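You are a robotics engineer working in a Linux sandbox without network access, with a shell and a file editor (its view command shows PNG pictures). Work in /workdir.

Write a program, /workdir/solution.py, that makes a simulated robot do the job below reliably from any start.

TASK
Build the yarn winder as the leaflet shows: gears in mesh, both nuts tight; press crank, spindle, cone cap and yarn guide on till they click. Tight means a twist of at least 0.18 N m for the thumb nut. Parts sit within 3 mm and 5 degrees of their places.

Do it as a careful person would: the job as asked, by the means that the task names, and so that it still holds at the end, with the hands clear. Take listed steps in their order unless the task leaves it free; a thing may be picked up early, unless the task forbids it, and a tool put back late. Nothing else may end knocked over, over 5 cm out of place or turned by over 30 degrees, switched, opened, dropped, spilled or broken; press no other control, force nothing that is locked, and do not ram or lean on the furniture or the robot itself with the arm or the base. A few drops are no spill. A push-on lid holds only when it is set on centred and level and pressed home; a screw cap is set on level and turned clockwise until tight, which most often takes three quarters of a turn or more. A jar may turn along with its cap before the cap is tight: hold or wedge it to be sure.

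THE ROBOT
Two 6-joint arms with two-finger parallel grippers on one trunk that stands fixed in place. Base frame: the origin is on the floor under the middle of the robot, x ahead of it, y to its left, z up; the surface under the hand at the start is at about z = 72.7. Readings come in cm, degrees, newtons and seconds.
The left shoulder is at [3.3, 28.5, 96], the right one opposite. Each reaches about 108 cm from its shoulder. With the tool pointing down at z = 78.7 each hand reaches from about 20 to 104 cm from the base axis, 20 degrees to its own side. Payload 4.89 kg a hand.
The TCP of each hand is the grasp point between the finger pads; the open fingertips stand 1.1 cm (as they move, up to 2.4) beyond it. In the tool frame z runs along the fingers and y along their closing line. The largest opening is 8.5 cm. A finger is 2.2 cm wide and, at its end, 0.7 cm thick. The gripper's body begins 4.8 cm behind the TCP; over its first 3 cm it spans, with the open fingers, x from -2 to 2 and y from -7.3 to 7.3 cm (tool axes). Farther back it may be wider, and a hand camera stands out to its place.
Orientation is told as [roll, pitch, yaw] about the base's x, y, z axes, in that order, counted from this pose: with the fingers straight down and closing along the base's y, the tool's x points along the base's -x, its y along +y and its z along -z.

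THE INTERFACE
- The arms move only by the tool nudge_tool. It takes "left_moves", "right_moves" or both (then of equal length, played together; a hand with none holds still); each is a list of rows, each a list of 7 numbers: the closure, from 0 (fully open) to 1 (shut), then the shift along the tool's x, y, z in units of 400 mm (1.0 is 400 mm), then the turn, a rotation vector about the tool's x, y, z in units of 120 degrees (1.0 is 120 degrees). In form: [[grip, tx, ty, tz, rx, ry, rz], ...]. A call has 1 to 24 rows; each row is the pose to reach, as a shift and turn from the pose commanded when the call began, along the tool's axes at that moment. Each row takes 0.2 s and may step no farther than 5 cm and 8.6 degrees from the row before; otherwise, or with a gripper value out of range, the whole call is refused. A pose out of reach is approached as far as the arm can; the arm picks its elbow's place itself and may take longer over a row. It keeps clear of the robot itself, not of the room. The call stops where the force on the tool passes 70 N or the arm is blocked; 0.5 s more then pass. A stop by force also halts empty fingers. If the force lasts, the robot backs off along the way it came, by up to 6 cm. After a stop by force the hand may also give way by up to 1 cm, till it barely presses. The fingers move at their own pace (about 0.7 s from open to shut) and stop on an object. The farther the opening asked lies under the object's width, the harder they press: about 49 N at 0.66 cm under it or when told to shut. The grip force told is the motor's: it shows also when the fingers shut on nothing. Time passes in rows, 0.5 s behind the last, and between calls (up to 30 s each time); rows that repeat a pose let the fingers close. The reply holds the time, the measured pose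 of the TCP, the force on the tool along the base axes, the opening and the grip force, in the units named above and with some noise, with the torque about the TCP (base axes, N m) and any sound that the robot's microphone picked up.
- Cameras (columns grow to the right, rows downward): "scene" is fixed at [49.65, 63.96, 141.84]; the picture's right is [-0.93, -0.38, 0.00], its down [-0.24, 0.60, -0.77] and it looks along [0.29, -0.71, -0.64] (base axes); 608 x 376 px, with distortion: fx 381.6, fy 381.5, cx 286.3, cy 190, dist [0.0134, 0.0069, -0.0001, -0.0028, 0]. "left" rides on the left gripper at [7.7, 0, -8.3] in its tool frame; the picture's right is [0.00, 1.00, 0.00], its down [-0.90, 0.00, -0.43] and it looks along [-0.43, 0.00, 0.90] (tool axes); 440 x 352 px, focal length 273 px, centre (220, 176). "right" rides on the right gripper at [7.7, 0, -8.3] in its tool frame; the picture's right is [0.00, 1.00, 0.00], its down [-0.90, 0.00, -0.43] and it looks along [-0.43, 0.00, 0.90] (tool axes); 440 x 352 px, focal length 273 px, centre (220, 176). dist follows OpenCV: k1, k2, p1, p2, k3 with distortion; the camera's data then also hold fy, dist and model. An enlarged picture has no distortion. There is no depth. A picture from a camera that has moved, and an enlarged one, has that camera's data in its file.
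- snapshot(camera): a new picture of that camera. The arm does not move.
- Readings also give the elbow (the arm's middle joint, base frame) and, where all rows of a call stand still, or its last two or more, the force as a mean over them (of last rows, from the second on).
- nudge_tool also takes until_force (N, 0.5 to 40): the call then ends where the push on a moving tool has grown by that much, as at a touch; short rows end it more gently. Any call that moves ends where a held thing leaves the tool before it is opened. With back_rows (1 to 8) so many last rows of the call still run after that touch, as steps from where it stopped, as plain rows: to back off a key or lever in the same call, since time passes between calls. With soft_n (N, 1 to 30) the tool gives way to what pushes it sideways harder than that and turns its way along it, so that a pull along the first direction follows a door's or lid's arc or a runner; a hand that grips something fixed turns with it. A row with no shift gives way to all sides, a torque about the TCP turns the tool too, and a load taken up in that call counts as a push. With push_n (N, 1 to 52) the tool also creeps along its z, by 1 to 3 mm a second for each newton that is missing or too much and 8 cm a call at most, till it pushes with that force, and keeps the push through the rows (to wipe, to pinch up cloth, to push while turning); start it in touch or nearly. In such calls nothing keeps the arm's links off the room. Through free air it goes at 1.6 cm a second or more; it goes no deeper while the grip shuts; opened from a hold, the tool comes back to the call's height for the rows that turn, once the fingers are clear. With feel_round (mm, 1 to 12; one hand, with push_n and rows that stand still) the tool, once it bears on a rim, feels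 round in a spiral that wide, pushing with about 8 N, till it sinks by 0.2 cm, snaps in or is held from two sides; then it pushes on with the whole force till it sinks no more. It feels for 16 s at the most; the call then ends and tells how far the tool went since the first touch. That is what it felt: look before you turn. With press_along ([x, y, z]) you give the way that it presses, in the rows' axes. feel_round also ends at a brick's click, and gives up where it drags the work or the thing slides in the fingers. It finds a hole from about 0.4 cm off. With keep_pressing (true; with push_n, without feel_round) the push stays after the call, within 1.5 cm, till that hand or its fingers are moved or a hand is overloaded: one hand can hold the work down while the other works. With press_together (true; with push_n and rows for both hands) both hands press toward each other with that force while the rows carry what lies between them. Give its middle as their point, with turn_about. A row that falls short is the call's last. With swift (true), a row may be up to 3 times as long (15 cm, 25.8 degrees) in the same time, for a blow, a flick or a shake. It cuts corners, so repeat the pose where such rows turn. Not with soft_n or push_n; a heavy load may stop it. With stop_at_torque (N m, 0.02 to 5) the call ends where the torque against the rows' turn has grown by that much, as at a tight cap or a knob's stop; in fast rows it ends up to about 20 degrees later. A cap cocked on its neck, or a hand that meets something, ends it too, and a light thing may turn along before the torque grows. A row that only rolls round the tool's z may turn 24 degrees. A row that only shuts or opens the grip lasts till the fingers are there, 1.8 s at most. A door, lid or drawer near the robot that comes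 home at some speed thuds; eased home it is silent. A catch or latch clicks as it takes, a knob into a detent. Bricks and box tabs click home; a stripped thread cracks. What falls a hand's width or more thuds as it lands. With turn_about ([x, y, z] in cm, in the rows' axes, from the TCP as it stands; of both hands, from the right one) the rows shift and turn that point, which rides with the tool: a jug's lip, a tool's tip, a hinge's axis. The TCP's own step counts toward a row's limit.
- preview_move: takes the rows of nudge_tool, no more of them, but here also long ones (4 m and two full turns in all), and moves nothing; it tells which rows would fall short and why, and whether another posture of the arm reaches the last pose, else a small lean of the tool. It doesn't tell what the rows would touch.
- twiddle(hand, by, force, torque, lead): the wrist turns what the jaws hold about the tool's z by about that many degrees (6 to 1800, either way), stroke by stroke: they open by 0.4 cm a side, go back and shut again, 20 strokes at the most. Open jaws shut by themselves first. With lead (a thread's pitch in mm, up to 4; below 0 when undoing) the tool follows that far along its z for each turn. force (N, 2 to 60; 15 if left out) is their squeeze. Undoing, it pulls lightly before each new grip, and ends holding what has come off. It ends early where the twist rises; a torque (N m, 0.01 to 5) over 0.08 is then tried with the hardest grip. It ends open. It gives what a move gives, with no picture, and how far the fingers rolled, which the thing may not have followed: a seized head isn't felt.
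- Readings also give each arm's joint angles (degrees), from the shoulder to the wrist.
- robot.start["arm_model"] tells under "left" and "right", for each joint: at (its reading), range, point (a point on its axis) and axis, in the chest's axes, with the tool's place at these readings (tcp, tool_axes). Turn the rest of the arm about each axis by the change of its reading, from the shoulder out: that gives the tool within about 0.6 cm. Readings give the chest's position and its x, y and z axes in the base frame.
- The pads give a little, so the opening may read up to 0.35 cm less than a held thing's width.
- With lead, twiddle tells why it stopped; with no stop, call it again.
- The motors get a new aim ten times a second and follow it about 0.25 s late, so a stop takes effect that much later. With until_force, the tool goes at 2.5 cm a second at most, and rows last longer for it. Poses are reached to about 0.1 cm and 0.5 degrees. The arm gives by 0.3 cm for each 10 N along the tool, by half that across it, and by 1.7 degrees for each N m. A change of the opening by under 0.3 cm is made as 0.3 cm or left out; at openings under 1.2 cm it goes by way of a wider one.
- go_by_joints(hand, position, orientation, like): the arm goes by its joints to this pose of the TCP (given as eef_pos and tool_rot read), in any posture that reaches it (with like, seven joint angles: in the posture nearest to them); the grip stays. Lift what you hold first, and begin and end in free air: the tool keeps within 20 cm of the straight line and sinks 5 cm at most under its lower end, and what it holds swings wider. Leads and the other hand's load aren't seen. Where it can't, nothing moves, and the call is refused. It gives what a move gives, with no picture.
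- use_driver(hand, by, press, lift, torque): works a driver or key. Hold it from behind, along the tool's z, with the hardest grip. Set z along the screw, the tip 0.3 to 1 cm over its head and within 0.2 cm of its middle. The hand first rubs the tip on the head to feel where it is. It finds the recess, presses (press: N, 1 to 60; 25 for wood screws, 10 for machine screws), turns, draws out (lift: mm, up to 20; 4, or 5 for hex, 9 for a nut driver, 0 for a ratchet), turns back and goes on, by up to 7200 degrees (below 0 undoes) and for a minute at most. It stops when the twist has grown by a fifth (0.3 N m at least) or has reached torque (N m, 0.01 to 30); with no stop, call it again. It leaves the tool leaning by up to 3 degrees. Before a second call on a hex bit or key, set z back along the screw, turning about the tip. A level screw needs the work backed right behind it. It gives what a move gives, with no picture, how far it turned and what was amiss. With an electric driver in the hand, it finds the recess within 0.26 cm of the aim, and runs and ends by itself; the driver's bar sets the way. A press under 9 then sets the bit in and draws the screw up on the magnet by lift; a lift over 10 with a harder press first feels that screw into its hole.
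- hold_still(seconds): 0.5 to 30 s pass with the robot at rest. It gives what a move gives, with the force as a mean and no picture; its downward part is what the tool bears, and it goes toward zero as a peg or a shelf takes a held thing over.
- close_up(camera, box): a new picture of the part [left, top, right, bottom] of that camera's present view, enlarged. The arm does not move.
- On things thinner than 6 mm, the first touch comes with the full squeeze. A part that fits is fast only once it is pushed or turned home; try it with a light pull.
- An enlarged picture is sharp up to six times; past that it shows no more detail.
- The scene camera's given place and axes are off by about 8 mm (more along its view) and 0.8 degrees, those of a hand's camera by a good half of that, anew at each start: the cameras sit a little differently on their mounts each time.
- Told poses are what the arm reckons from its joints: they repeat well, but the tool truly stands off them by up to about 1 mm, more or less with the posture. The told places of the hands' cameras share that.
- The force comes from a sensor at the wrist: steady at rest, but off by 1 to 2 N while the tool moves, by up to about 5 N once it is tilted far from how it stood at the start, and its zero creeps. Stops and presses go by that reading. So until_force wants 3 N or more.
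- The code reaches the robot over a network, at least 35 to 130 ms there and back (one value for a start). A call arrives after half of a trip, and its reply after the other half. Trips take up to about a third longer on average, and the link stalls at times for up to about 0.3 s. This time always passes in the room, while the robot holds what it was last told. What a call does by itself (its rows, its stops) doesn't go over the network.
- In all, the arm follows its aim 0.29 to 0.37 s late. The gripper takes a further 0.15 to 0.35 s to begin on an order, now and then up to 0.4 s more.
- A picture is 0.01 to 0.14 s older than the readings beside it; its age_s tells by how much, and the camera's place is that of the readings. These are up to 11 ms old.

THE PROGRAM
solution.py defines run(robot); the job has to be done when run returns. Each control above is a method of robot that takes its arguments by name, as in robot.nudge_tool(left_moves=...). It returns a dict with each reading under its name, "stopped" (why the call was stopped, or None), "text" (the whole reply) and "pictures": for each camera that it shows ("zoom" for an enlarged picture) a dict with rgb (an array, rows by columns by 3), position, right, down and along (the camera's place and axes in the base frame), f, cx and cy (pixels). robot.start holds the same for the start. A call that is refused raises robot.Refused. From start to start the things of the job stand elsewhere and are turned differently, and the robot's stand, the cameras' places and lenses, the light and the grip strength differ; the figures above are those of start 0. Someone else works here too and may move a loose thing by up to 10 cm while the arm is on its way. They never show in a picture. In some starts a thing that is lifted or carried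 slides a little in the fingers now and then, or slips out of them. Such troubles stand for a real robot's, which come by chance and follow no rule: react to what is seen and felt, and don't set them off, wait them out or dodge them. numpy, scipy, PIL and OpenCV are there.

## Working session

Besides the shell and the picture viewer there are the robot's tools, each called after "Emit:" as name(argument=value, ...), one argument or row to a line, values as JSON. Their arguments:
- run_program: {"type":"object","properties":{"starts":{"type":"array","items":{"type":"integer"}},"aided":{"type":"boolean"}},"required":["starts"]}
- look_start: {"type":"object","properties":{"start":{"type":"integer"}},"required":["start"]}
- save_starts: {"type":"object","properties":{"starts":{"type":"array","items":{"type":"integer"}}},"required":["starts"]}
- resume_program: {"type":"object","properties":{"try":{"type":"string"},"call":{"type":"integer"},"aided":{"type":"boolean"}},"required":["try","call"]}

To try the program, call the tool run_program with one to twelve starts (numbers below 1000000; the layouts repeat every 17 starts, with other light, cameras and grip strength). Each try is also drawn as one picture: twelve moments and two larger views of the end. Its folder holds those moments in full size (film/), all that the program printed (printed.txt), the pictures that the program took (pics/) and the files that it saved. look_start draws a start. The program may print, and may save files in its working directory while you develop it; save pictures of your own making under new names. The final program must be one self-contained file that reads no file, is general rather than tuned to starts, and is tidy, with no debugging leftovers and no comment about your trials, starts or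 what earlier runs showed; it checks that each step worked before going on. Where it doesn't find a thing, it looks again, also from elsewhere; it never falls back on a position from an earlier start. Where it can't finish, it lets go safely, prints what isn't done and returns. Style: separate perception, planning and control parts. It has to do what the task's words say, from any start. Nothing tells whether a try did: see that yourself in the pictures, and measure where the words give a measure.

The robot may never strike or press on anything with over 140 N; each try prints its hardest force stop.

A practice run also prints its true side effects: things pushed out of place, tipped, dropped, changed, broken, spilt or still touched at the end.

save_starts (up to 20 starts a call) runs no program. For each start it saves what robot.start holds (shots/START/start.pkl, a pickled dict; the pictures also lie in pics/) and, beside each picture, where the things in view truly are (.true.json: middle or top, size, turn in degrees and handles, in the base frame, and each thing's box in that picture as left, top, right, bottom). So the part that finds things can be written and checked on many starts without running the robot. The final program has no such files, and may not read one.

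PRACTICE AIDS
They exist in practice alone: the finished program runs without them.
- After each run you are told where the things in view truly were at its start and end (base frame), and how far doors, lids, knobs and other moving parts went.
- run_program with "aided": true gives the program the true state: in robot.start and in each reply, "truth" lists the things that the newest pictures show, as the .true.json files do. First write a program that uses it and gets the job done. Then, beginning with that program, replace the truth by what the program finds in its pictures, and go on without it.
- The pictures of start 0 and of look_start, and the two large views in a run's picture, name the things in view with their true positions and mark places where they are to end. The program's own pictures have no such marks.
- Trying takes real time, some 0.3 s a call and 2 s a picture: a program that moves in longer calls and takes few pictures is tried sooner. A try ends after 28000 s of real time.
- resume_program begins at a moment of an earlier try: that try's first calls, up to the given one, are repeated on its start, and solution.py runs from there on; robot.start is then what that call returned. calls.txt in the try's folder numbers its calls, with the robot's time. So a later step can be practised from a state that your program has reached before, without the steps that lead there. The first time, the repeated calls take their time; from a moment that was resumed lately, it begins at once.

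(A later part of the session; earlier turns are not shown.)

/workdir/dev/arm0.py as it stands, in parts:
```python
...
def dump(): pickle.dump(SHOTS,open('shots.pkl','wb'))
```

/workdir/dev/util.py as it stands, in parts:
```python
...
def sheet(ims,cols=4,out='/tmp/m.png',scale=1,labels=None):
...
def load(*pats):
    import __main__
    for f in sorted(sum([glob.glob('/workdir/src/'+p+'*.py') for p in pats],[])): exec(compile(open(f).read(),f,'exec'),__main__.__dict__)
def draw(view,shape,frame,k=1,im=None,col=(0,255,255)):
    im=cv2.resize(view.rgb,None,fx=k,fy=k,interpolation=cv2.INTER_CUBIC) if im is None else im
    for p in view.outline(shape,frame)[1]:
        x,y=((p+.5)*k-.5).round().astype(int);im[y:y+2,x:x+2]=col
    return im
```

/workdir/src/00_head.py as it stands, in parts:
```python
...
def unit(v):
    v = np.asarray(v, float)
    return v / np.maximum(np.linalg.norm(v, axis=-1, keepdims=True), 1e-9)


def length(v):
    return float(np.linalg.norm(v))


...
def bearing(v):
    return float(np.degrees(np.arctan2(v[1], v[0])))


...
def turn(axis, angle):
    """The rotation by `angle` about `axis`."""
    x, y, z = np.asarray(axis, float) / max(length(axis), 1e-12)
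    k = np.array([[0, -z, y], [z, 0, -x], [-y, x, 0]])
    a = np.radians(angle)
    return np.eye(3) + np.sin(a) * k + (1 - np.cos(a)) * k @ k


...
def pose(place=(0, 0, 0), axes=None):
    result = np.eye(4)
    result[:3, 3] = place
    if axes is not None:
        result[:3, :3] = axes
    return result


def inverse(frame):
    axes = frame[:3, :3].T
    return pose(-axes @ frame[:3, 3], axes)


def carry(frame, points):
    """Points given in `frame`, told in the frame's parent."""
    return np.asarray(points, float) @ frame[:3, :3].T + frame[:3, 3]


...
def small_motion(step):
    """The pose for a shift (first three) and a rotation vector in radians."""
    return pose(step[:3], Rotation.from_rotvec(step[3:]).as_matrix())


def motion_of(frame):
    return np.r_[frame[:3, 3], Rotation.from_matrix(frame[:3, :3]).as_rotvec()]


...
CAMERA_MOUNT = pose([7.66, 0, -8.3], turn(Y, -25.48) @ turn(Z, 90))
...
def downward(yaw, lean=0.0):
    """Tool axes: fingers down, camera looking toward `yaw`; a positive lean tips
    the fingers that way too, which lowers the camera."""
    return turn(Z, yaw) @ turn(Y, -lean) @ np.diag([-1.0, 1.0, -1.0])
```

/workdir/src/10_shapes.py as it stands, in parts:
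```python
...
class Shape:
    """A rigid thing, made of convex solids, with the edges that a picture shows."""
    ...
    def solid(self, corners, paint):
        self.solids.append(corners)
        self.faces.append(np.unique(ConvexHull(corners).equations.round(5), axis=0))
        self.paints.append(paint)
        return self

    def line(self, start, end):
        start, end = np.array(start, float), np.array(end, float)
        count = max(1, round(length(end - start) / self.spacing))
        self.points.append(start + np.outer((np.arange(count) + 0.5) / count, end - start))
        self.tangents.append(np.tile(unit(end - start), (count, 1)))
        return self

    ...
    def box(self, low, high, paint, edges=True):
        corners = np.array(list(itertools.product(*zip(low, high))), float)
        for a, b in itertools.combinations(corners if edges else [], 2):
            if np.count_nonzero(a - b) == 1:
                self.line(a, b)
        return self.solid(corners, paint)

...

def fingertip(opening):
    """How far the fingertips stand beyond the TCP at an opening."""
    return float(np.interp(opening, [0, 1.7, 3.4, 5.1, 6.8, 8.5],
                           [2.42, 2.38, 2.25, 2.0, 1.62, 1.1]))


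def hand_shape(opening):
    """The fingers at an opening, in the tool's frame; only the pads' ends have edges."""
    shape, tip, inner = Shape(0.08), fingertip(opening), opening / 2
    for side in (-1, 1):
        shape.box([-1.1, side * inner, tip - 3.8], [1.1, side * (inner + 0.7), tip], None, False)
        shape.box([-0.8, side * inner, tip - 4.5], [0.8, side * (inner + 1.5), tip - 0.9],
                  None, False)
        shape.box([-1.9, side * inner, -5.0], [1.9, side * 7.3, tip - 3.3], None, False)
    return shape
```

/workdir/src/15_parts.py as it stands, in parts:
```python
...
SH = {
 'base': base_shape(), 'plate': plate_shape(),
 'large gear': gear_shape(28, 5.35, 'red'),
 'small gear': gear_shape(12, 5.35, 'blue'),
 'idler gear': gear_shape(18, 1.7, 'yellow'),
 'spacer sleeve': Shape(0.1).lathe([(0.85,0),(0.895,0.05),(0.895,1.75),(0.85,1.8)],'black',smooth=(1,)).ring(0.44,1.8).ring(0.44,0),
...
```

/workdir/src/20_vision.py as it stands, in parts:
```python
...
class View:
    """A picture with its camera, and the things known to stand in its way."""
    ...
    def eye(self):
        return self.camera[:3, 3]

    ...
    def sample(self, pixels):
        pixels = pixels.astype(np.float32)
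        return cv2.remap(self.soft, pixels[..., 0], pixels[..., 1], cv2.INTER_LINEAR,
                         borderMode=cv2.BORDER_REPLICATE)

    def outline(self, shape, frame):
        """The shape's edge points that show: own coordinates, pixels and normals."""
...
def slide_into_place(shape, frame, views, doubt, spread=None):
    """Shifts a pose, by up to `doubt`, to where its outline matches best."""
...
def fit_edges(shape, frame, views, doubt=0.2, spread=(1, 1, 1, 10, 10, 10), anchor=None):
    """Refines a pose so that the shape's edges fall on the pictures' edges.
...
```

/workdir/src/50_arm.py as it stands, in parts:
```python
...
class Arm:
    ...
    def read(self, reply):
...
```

```bash
cd /workdir && cat > dev/logs.py <<'E'
TABLE_HEIGHT=72.7;BOARD_HALF=(39,17.5);BOARD_MIDDLE=(0,-1.5)
RUNS=sorted(glob.glob('/workdir/runs/01[34]_start*'))
def toolof(r,side):return pose(r[side+'_eef_pos'],Rotation.from_euler('xyz',r[side+'_tool_rot'],degrees=True).as_matrix()@downward(0))
def getlog(d):
    B,L=pickle.load(open(d+'/log.pkl','rb'));T={}
    for s in L:
        s['side']=s['args']['camera'];s['tool']=toolof(s['last'],s['side']);s['open']=s['last'][s['side']+'_opening']
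        for t in s['reply'].get('truth',[]):
            if 'centre' in t:T.setdefault((t['name'],*[round(c) for c in t['centre']]),t)
    U=[]
    for t in T.values():
        if not any(u['name']==t['name'] and length(np.subtract(u['centre'],t['centre']))<1 for u in U):U.append(t)
    return B,L,U
def picof(s):return dict(s['pic'],rgb=cv2.imdecode(s['pic']['png'],1))
def viewof(s,C=None):return View(picof(s),C,[(hand_shape(s['open']),s['tool'])])
E
cat > /tmp/a.py <<'E'
exec(open('dev/util.py').read());load('0','1','2','3');exec(open('dev/logs.py').read())
from scipy.optimize import least_squares
OUT={}
for d in RUNS:
    B0,L,T=getlog(d);tb=[t for t in T if t['name']=='winder base'][0]
    for side in('left','right'):
        S=[s for s in L if s['side']==side and s['tag'] in('base','half','plate')]
        if d==RUNS[0]:
          for s in L:
            if s['side']==side and s['tag'] in('base','survey'):
                m=motion_of(inverse(s['tool'])@viewof(s).told@inverse(CAMERA_MOUNT));m2=motion_of(inverse(toolof(s['prev'],side))@s['tool']);print('   ',m[:3],np.degrees(m[3:]),'settle',m2[:3],np.degrees(m2[3:]))
        for s in S:s['v']=viewof(s);s['n']='plate' if s['tag']=='plate' else 'base'
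        v=S[0]['v'];sh=SH['base']
        fs=[fit_edges(sh,slide_into_place(sh,B0@pose([0,0,z],turn(Z,a)),[v],3,(3,3,.01)),[v],.5,(1,1,1,1,1,4)) for a in(-2,0,2) for z in(-1,1)]
        f=max(fs,key=lambda f:f.support);P={'base':f.frame,'plate':f.frame@pose([0,11.5,1.2])};C=np.eye(4)
        for it in range(3):
            for s in S:
                v=s['v'];v.camera=v.told@C;sh=SH[s['n']];F=P[s['n']]
                s['f']=fit_edges(sh,slide_into_place(sh,F,[v],1.5) if it==0 else F,[v],.3 if it==0 else .1,(1,1,1,1,1,3));s['M']=inverse(v.camera)@s['f'].frame
                cov=np.linalg.inv(s['f'].information+np.eye(6)*1e-2)+np.diag([.02**2]*3+[np.radians(.03)**2]*3)
                ray=unit(carry(inverse(s['f'].frame),v.eye));cov[:3,:3]+=np.outer(ray,ray)*.05**2
                s['W']=np.linalg.cholesky(np.linalg.inv(cov)).T
            def res(x,raw=False):
                c=C@small_motion(x[:6]);B={n:P[n]@small_motion(x[6+6*i:12+6*i]) for i,n in enumerate(P)}
                if raw:return c,B
                return np.concatenate([s['W']@motion_of(inverse(s['v'].told@c@s['M'])@B[s['n']]) for s in S]+[motion_of(c)/[.4,.4,.4,.01,.01,.01],B['base'][:2,2]/.001])
            o=least_squares(res,np.zeros(18),loss='soft_l1',max_nfev=15);C,P=res(o.x,True)
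        m=motion_of(C);sd=np.sqrt(np.diag(np.linalg.inv(o.jac.T@o.jac)))
        print(d[-2:],side[0],m[:3],np.degrees(m[3:]),'sd',sd[:3],'rms %.2f'%np.sqrt(np.mean(o.fun**2)),'sup %.2f %.2f'%(min(s['f'].support for s in S),f.support),carry(P['base'],[0,0,3.3])-tb['centre'],round(bearing(P['base'][:3,0]),2))
        OUT[d,side]=(C,P)
pickle.dump(OUT,open('dev/cal14.pkl','wb'))
E
python /tmp/a.py
```

```text
    [-0.082 -0.051  0.001] [-0.08  -0.038  0.025] settle [0.001 0.031 0.007] [ 0.1 -0.   0. ]
    [-0.066 -0.055  0.007] [ 0.016 -0.021 -0.022] settle [ 0.009 -0.003  0.011] [-0.002 -0.081  0.116]
    [-0.055 -0.081  0.022] [0.01  0.068 0.068] settle [ 0.     0.002 -0.01 ] [ 0.002  0.017 -0.098]
    [-0.033 -0.072  0.016] [ 0.019 -0.059  0.051] settle [-0.     0.01  -0.001] [0. 0. 0.]
    [-0.044 -0.063  0.039] [-0.05  -0.034 -0.017] settle [-0.02 -0.04  0.02] [0. 0. 0.]
    [-0.06  -0.043 -0.006] [-0.053 -0.046  0.064] settle [-0.018 -0.002 -0.048] [ 0.083 -0.103 -0.095]
21 l [ 0.157 -0.165 -0.077] [0.426 0.086 0.27 ] sd [0.043 0.176 0.378] rms 0.83 sup 0.78 0.85 [ 0.06  -0.087 -0.567] -97.2
    [ 0.142 -0.012  0.022] [-0.025  0.014 -0.035] settle [-0.01  0.   -0.07] [ 0.  -0.1  0. ]
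    [ 0.143 -0.02   0.005] [ 0.042 -0.007 -0.007] settle [-0.014  0.004  0.   ] [ 0.  -0.   0.1]
    [0.157 0.007 0.031] [-0.058  0.009  0.054] settle [0. 0. 0.] [ 0.   0.  -0.1]
    [ 0.159 -0.011  0.02 ] [-0.079 -0.047  0.008] settle [0.   0.   0.01] [ 0.  -0.   0.1]
    [ 0.128 -0.001  0.048] [ 0.003 -0.014  0.005] settle [-0.03  0.04  0.  ] [0. 0. 0.]
    [ 0.168 -0.005 -0.003] [-0.082 -0.048 -0.014] settle [ 0.03  0.   -0.05] [ 0.1 -0.1  0. ]
    [ 0.121 -0.036  0.017] [-0.013  0.027 -0.013] settle [-0.014 -0.039 -0.02 ] [-0.1  0.  -0. ]
    [ 0.16  -0.019 -0.022] [-0.063  0.009  0.033] settle [-0.04 -0.01  0.04] [0. 0. 0.]
21 r [-0.044  0.85   0.225] [0.601 0.151 0.126] sd [0.042 0.226 0.486] rms 0.78 sup 0.75 0.79 [-0.005  0.025  0.308] -97.21
18 l [ 0.166 -0.132 -0.122] [ 0.073 -0.043 -0.597] sd [0.045 0.184 0.385] rms 1.04 sup 0.77 0.81 [-0.008  0.    -0.141] -83.4
18 r [-0.217 -0.118 -0.091] [ 0.389 -0.206  0.416] sd [0.04  0.179 0.375] rms 1.11 sup 0.81 0.84 [ 0.018  0.04  -0.423] -84.64
19 l [-0.077 -0.203 -0.281] [ 0.231 -0.205 -0.161] sd [0.032 0.047 0.084] rms 0.90 sup 0.77 0.83 [ 0.13  -0.083 -0.275] -104.19
19 r [-0.457 -0.008  0.054] [0.435 0.603 0.016] sd [0.049 0.173 0.366] rms 1.02 sup 0.77 0.83 [ 0.012 -0.029 -0.518] -104.05
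20 l [-0.308  0.525  0.034] [0.081 0.266 0.313] sd [0.045 0.185 0.391] rms 1.29 sup 0.77 0.82 [ 0.059 -0.075 -0.192] -79.54
20 r [0.498 0.085 0.008] [0.031 0.03  0.178] sd [0.035 0.17  0.347] rms 0.85 sup 0.82 0.84 [ 0.129  0.107 -0.155] -79.35
23 l [ 0.317 -0.19  -0.424] [0.112 0.242 0.025] sd [0.044 0.044 0.079] rms 1.17 sup 0.78 0.86 [-0.073 -0.03  -0.227] -100.35
23 r [-0.278 -0.403 -0.107] [-0.144 -0.148  0.031] sd [0.045 0.194 0.4  ] rms 0.76 sup 0.78 0.83 [-0.102  0.019 -0.592] -100.33
26 l [0.15  0.33  0.328] [ 0.403 -0.411  0.379] sd [0.041 0.233 0.495] rms 0.86 sup 0.79 0.83 [-0.11   0.087  0.402] -94.63
26 r [-0.01  -0.068 -0.06 ] [-0.468  0.358  0.058] sd [0.042 0.175 0.359] rms 1.32 sup 0.80 0.85 [-0.021  0.067 -0.519] -94.37
28 l [ 0.254 -0.002  0.147] [-0.319 -0.483  0.031] sd [0.043 0.183 0.382] rms 1.13 sup 0.77 0.81 [0.023 0.031 0.042] -88.32
28 r [-0.041  0.135 -0.312] [-0.425 -0.078 -0.067] sd [0.044 0.046 0.098] rms 1.03 sup 0.82 0.86 [-0.081  0.028 -0.21 ] -88.13
33 l [-0.075  0.161  0.086] [-0.092 -0.059  0.017] sd [0.039 0.18  0.377] rms 1.25 sup 0.77 0.83 [-0.055  0.024 -0.009] -89.75
33 r [-0.092  0.369  0.151] [0.287 0.031 0.036] sd [0.042 0.199 0.42 ] rms 0.99 sup 0.71 0.81 [ 0.026 -0.031  0.32 ] -88.93
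```

```bash
cd /workdir && cat > /tmp/a.py <<'E'
exec(open('dev/util.py').read());load('0','1','2','3');exec(open('dev/logs.py').read())
def pads(op,d=0,t=.65,r=.35,w=1.1,dz=0,L=3.75,sil=.15):
    sh=Shape(0.06);tip=fingertip(op)+dz
    arc=[(w-r+r*np.cos(a),tip-r+r*np.sin(a)) for a in np.radians([0,16,33,52,71,90])]
    prof=[(w,tip-L)]+arc+[(-x,z) for x,z in arc[::-1]]+[(-w,tip-L)]
    for s in(-1,1):
        rims=[np.array([(x,s*(op/2+d+y),z) for x,z in prof]) for y in(0,t)]
        sh.solid(np.vstack(rims),None)
        for rim in rims:
            for a,b in zip(rim,rim[1:]):sh.line(a,b)
        for i in(0,3):sh.line(rims[0][i],rims[1][i])
    return sh
S=pickle.load(open('runs/006_start7/shots.pkl','rb'));C7=pickle.load(open('dev/cal7.pkl','rb'))[0]['left']
F=[s for s in S if s['tag']=='finger'];F=[s for i,s in enumerate(F) if i%3]
M7=np.mean([motion_of(inverse(CAMERA_MOUNT)@inverse(s['tool'])@View(s['pic']).told@C7) for s in S[:69]],0);print(M7)
for s in F:s['v']=View(s['pic']);s['v'].camera=CAMERA_MOUNT@small_motion(M7)
P=dict(d=0,t=.65,r=.35,w=1.1,L=3.75)
def score(sh,F,vs):
    t=[]
    for v in vs:
        own,px,nn=v.outline(sh,F)
        g=np.linalg.norm(v.sample((px+nn*.8)[None])-v.sample((px-nn*.8)[None]),axis=2)[0];t.append(g/(g+40))
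    return np.concatenate(t).mean()
G=[np.eye(4)]*8
for it in range(6):
    for k in range(7):
        vs=[s['v'] for s in F[2*k:2*k+2]];sh=pads(F[2*k]['open'],**P)
        f=fit_edges(sh,G[k] if it else slide_into_place(sh,G[k],vs,.3,(.01,1,1)),vs,.1,(.002,.3,.3,.02,.02,.02),np.eye(4));G[k]=f.frame
        if it in(0,5):
            m=motion_of(fit_edges(sh,G[k],vs,.05,(1,1,1,1,1,1)).frame)
            print(F[2*k]['open'],round(f.support,2),f.frame[:3,3],'free',m[:3],np.degrees(m[3:]))
    for n in P:
        c=P[n]+np.linspace(-1,1,9)*(.08 if it<2 else .03)*(2 if n=='r' else 1)
        P[n]=round(float(c[np.argmax([np.mean([score(pads(F[2*k]['open'],**{**P,n:y}),G[k],[s['v'] for s in F[2*k:2*k+2]]) for k in(0,2,4)]) for y in c])]),3)
    print(P)
sheet([draw(F[i]['v'],pads(F[i]['open'],**P),G[i//2],1) for i in(0,1,8,9)],4)
E
python /tmp/a.py
```

```text
[ 0.157 -0.032 -0.009 -0.007 -0.006  0.001]
8.53 0.72 [ 0.011 -0.012 -0.153] free [ 0.026 -0.008 -0.142] [ 0.059 -0.556  0.097]
6.84 0.79 [ 0.008 -0.013 -0.071] free [ 0.021 -0.012 -0.068] [ 0.054 -0.821  0.045]
5.13 0.76 [ 0.008 -0.013 -0.008] free [ 0.039 -0.011 -0.073] [ 0.041 -0.901  0.097]
3.45 0.86 [ 0.002 -0.013  0.003] free [ 0.019 -0.012 -0.059] [ 0.063 -0.978  0.039]
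2.52 0.79 [ 0.005 -0.013 -0.102] free [ 0.081 -0.011 -0.193] [ 0.016 -0.5    0.048]
1.71 0.66 [ 0.004 -0.016 -0.029] free [ 0.132 -0.01  -0.241] [ 0.079 -1.799  0.07 ]
0.87 0.83 [ 0.002 -0.013 -0.036] free [ 0.084 -0.01  -0.193] [ 0.04  -1.613  0.03 ]
{'d': 0.02, 't': 0.65, 'r': 0.39, 'w': 1.1, 'L': 3.69}
{'d': 0.02, 't': 0.65, 'r': 0.39, 'w': 1.1, 'L': 3.69}
{'d': 0.02, 't': 0.657, 'r': 0.39, 'w': 1.1, 'L': 3.697}
{'d': 0.013, 't': 0.664, 'r': 0.405, 'w': 1.1, 'L': 3.704}
{'d': 0.013, 't': 0.664, 'r': 0.405, 'w': 1.1, 'L': 3.704}
8.53 0.87 [ 0.002 -0.012 -0.124] free [ 0.006 -0.01  -0.127] [ 0.036 -0.015  0.057]
6.84 0.92 [-0.002 -0.014 -0.037] free [-0.007 -0.013 -0.033] [ 0.046 -0.048  0.04 ]
5.13 0.92 [-0.001 -0.013 -0.024] free [-0.003 -0.012 -0.021] [0.029 0.013 0.096]
3.45 0.85 [-0.006 -0.014 -0.027] free [-0.046 -0.014  0.021] [0.055 0.123 0.02 ]
2.52 0.94 [-0.    -0.013 -0.044] free [ 0.002 -0.013 -0.049] [ 0.036 -0.211  0.023]
1.71 0.93 [ 0.    -0.013 -0.072] free [ 0.016 -0.012 -0.098] [ 0.044 -0.364  0.053]
0.87 0.86 [-0.002 -0.012 -0.081] free [-0.091 -0.014  0.028] [ 0.009  0.234 -0.001]
{'d': 0.013, 't': 0.664, 'r': 0.405, 'w': 1.1, 'L': 3.704}
```

View /tmp/m.png

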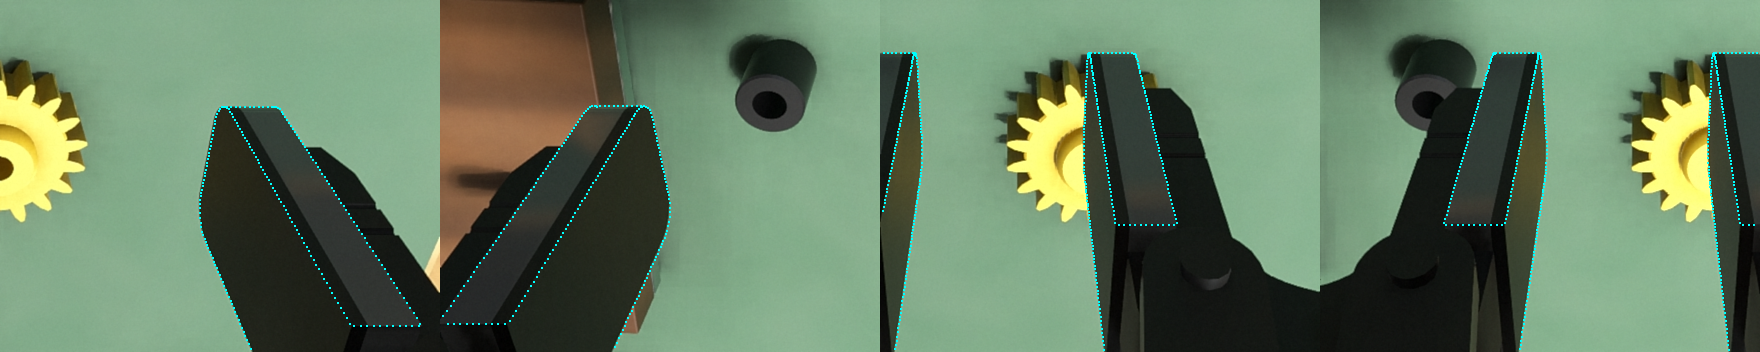

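```bash
cd /workdir && python - <<'E'
p='src/10_shapes.py';s=open(p).read()
s=s[:s.index('def fingertip')]+'''def fingertip(opening):
    """How far the fingertips stand beyond the TCP at an opening."""
    return float(np.sqrt(5.7 ** 2 - (opening / 2 - 0.59) ** 2) - 3.38)


def pad_shape(opening):
    """The two finger pads at an opening, in the tool's frame."""
    shape, tip = Shape(0.06), fingertip(opening)
    corner = [(0.7 + 0.4 * np.cos(a), tip - 0.4 + 0.4 * np.sin(a))
              for a in np.radians([0, 16, 33, 52, 71, 90])]
    half = [(1.1, tip - 3.7)] + corner
    profile = half + [(-x, z) for x, z in half[::-1]]
    for side in (-1, 1):
        rims = [np.array([(x, side * (opening / 2 + y), z) for x, z in profile])
                for y in (0.013, 0.677)]
        shape.solid(np.vstack(rims), None)
        for rim in rims:
            for start, end in zip(rim, rim[1:]):
                shape.line(start, end)
        shape.line(rims[0][0], rims[1][0]).line(rims[0][3], rims[1][3])
    return shape


def hand_shape(opening):
    """What the fingers hide at an opening, in the tool's frame."""
    shape, tip, inner = Shape(), fingertip(opening), opening / 2
    for side in (-1, 1):
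        shape.box([-1.1, side * inner, tip - 3.8], [1.1, side * (inner + 0.7), tip], None, False)
        shape.box([-0.8, side * inner, tip - 4.5], [0.8, side * (inner + 1.5), tip - 0.7],
                  None, False)
        shape.box([-1.9, side * inner, -5.0], [1.9, side * 7.3, tip - 3.3], None, False)
    return shape


'''
open(p,'w').write(s)
E
cat > /tmp/a.py <<'E'
exec(open('dev/util.py').read());load('0','1','2','3');exec(open('dev/logs.py').read())
print([round(fingertip(o),3) for o in(8.53,6.84,5.13,3.45,2.52,1.71,.87)])
OLD=pickle.load(open('dev/cal14.pkl','rb'));OUT={};ims=[]
for d in RUNS:
    B0,L,T=getlog(d);tb=[t for t in T if t['name']=='winder base'][0]
    for side in('left','right'):
        S=[s for s in L if s['side']==side and s['tag']=='pad'];ms=[]
        for k in(0,1):
            vs=[View(picof(s)) for s in S[2*k:2*k+2]]
            for v in vs:v.camera=CAMERA_MOUNT if k==0 else M
            sh=pad_shape(S[2*k]['open']);F=np.eye(4)
            for doubt in(1.5,.3):
                f=fit_edges(sh,slide_into_place(sh,F,vs,doubt),vs,.1,(1,1,1,.6,.6,.6),np.eye(4));F=f.frame
            if k==0:M=inverse(F)@CAMERA_MOUNT;ims.append(draw(vs[0],sh,F))
            m=motion_of(F);ms+=[round(f.support,2),m[:3].round(2),np.degrees(m[3:]).round(2)]
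        print(d[-2:],side[0],*ms)
        OUT[d,side]=M
        S=[s for s in L if s['side']==side and s['tag']=='half'];R=[]
        for k in range(0,len(S),2):
            vs=[viewof(s) for s in S[k:k+2]]
            for v in vs:v.camera=S[k]['tool']@M
            sh=SH['base'];F=OLD[d,side][1]['base'];f=fit_edges(sh,slide_into_place(sh,F,vs,1),vs,.3,(1,1,1,.1,.1,3));f=fit_edges(sh,f.frame,vs,.1,(1,1,1,.1,.1,3),F)
            R.append([*(carry(f.frame,[0,0,3.3])-tb['centre']),bearing(f.frame[:3,0]),length(vs[0].eye-F[:3,3])])
        R=np.array(R);print('        ',*R.T.round(2)[:4],R[:,4].round())
pickle.dump(OUT,open('dev/mount14.pkl','wb'));sheet(ims,6,scale=.6)
E
python /tmp/a.py
```

```text
[0.977, 1.568, 1.967, 2.206, 2.28, 2.314, 2.318]
21 l 0.89 [-0.15 -0.08  0.43] [ 0.17 -0.5  -0.11] 0.96 [-0.03 -0.    0.04] [ 0.01 -0.1   0.  ]
         [-0.04 -0.   -0.04 -0.03] [-0.09 -0.05 -0.08 -0.05] [-0.05 -0.07 -0.06 -0.06] [-97.13 -97.1  -96.98 -97.08] [29. 31. 31. 41.]
21 r 0.82 [ 0.66  0.01 -0.35] [ 0.1  -0.71  0.06] 0.92 [-0.08  0.    0.1 ] [-0.    0.06  0.01]
         [-0.01 -0.02 -0.04 -0.05] [ 0.01 -0.01 -0.01 -0.03] [-0.1  -0.09 -0.11 -0.11] [-97.1  -97.03 -97.02 -97.04] [27. 30. 29. 39.]
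18 l 0.78 [-0.1  -0.14  0.01] [-0.25 -0.09  0.01] 0.91 [-0.08 -0.01  0.11] [-0.04  0.16 -0.1 ]
         [ 0.02  0.02 -0.03  0.04] [0.03 0.08 0.   0.04] [-0.15 -0.16 -0.12 -0.17] [-83.94 -83.98 -83.95 -83.96] [28. 30. 30. 39.]
18 r 0.81 [-0.2   0.27  0.34] [-0.09 -0.35  0.13] 0.93 [-0.04  0.    0.04] [ 0.02 -0.12  0.01]
         [ 0.03 -0.05  0.01  0.04] [-0.01  0.03 -0.01  0.  ] [-0.07 -0.08 -0.07 -0.06] [-84.17 -84.02 -84.15 -84.11] [28. 31. 30. 40.]
19 l 0.87 [-0.29  0.19  0.4 ] [-0.22 -0.36  0.21] 0.92 [-0.07  0.    0.1 ] [0.02 0.11 0.04]
         [-0.03 -0.02  0.03 -0.06] [-0.02 -0.02  0.01 -0.01] [-0.05 -0.03 -0.07 -0.04] [-104.1  -104.16 -104.06 -104.1 ] [28. 30. 31. 40.]
19 r 0.88 [-0.05  0.31  0.38] [ 0.44 -0.55  0.3 ] 0.93 [ 0.    0.   -0.01] [ 0.03 -0.22 -0.  ]
         [ 0.03 -0.    0.   -0.  ] [-0.04 -0.03 -0.02 -0.04] [-0.05 -0.06 -0.05 -0.07] [-104.08 -104.04 -104.1  -104.04] [29. 31. 31. 41.]
20 l 0.88 [0.47 0.3  0.31] [ 0.32 -0.08 -0.08] 0.92 [-0.06  0.    0.08] [0.01 0.03 0.  ]
         [0.05 0.05 0.05 0.09] [-0.07 -0.03 -0.06 -0.07] [-0.01 -0.03 -0.02 -0.01] [-79.61 -79.53 -79.5  -79.59] [29. 32. 31. 41.]
20 r 0.86 [ 0.06 -0.53  0.29] [ 0.02 -0.15 -0.21] 0.92 [-0.05 -0.    0.07] [ 0.02 -0.04 -0.04]
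         [0.03 0.08 0.07 0.02] [0.01 0.06 0.07 0.04] [0.08 0.06 0.07 0.09] [-79.55 -79.51 -79.49 -79.53] [29. 32. 31. 41.]
23 l 0.86 [-0.29 -0.28  0.34] [ 0.24 -0.21  0.22] 0.95 [-0.05 -0.    0.06] [ 0.01  0.03 -0.02]
         [-0.06 -0.04 -0.06 -0.09] [-0.02 -0.02 -0.01 -0.02] [-0.14 -0.18 -0.16 -0.14] [-100.25 -100.24 -100.16 -100.22] [30. 32. 32. 42.]
23 r 0.84 [-0.4  0.3  0.4] [-0.21  0.06 -0.01] 0.93 [-0.05  0.    0.07] [0.01 0.06 0.01]
         [-0.08 -0.07 -0.08 -0.08] [0.01 0.03 0.02 0.04] [-0.18 -0.17 -0.18 -0.16] [-100.26 -100.24 -100.31 -100.29] [31. 33. 32. 43.]
26 l 0.84 [ 0.46  0.01 -0.7 ] [-0.18 -0.47 -0.3 ] 0.95 [-0.04  0.    0.05] [-0.01  0.02 -0.01]
         [-0.06 -0.01 -0.04 -0.04] [0.07 0.04 0.05 0.05] [-0.05 -0.11 -0.09 -0.1 ] [-94.45 -94.45 -94.43 -94.44] [26. 29. 29. 38.]
26 r 0.84 [-0.04 -0.09  0.52] [0.25 0.39 0.11] 0.95 [ 0.02  0.   -0.03] [ 0.02 -0.31  0.02]
         [-0.08 -0.1  -0.06 -0.1 ] [0.04 0.03 0.06 0.03] [-0.06 -0.13 -0.09 -0.08] [-94.34 -94.37 -94.42 -94.39] [29. 31. 31. 40.]
28 l 0.79 [ 0.18 -0.09 -0.3 ] [-0.44  0.29 -0.33] 0.94 [-0.05 -0.    0.06] [ 0.    0.03 -0.01]
         [0.08 0.09 0.05 0.11] [0.01 0.01 0.   0.  ] [-0.12 -0.15 -0.14 -0.15] [-88.43 -88.37 -88.18 -88.35] [29. 30. 30. 40.]
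28 r 0.76 [0.04 0.05 0.43] [-0.16  0.33 -0.33] 0.95 [-0.08 -0.    0.11] [0.04 0.19 0.02]
         [-0.05 -0.02 -0.06 -0.12] [-0.   -0.02 -0.01 -0.03] [-0.17 -0.19 -0.2  -0.21] [-88.41 -88.33 -88.46 -88.36] [29. 31. 31. 41.]
33 l 0.81 [ 0.27  0.15 -0.13] [-0.05 -0.03  0.34] 0.95 [-0.07  0.    0.1 ] [0.02 0.19 0.  ]
         [-0.03  0.01 -0.02 -0.01] [0.04 0.03 0.04 0.03] [-0.11 -0.12 -0.14 -0.12] [-89.47 -89.34 -89.33 -89.41] [28. 30. 30. 40.]
33 r 0.74 [ 0.33  0.05 -0.38] [-0.09 -0.21 -0.58] 0.92 [-0.05  0.    0.05] [ 0.02 -0.1   0.11]
         [0.07 0.04 0.06 0.12] [-0.02  0.04 -0.04  0.01] [-0.07 -0.07 -0.04 -0.08] [-89.51 -89.47 -89.43 -89.5 ] [28. 30. 29. 39.]
```

```bash
cd /workdir && cat > /tmp/a.py <<'E'
exec(open('dev/util.py').read());load('0','1','2','3');exec(open('dev/logs.py').read())
ims=[]
for d in (RUNS[0],RUNS[4]):
    B0,L,T=getlog(d)
    ims+=[picof(s)['rgb'] for s in L if s['tag']=='survey']
sheet(ims,4)
E
python /tmp/a.py
```

```text
(no output)
```

View /tmp/m.png

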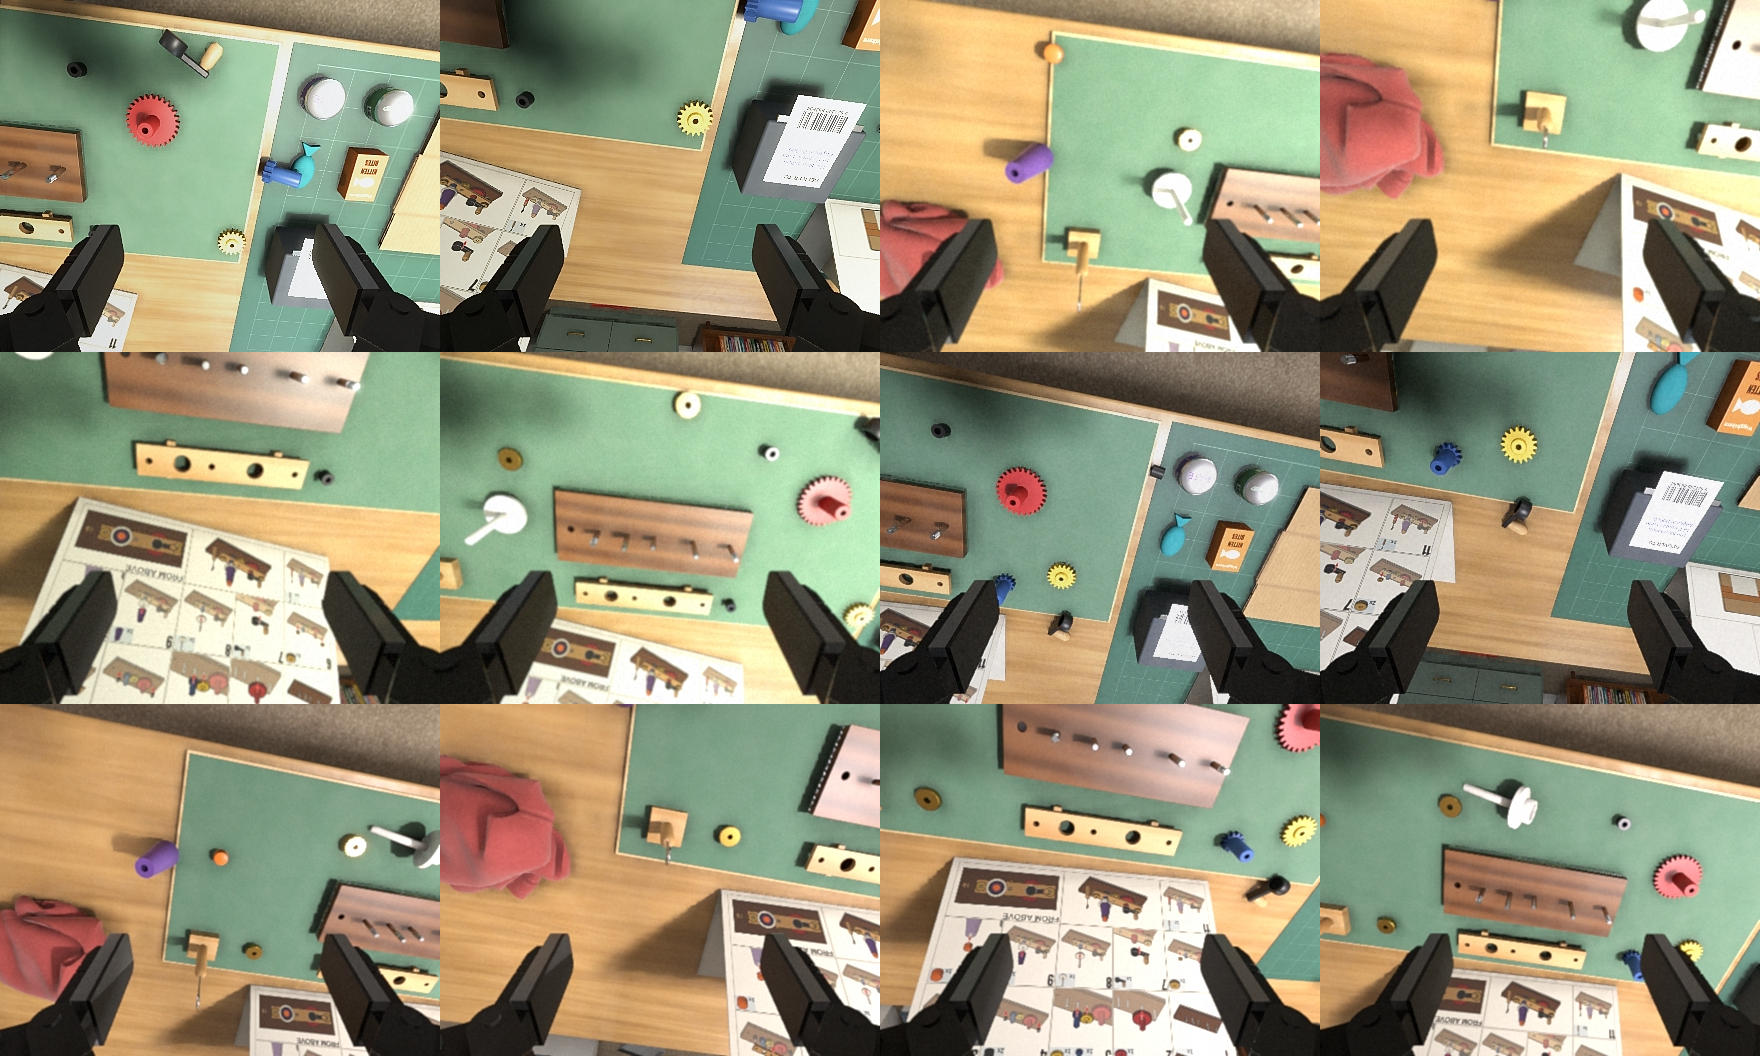

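```bash
cd /workdir && cat > /tmp/a.py <<'E'
exec(open('dev/util.py').read());load('0','1','2','3');exec(open('dev/logs.py').read())
S=pickle.load(open('runs/006_start7/shots.pkl','rb'))
ims=[s['pic']['rgb'][::-1,::-1] for s in S if s['tag']=='yarn guide']+[s['pic']['rgb'][::-1,::-1] for s in S if s['tag']=='cone cap'][2:5]+[s['pic']['rgb'][::-1,::-1] for s in S if s['tag']=='thumb nut'][-2:]
S=pickle.load(open('runs/011_start7/shots.pkl','rb'));ims+=[S[i]['pic']['rgb'][::-1,::-1] for i in(7,)]
sheet(ims,4,scale=.9)
E
python /tmp/a.py
```

```text
(no output)
```

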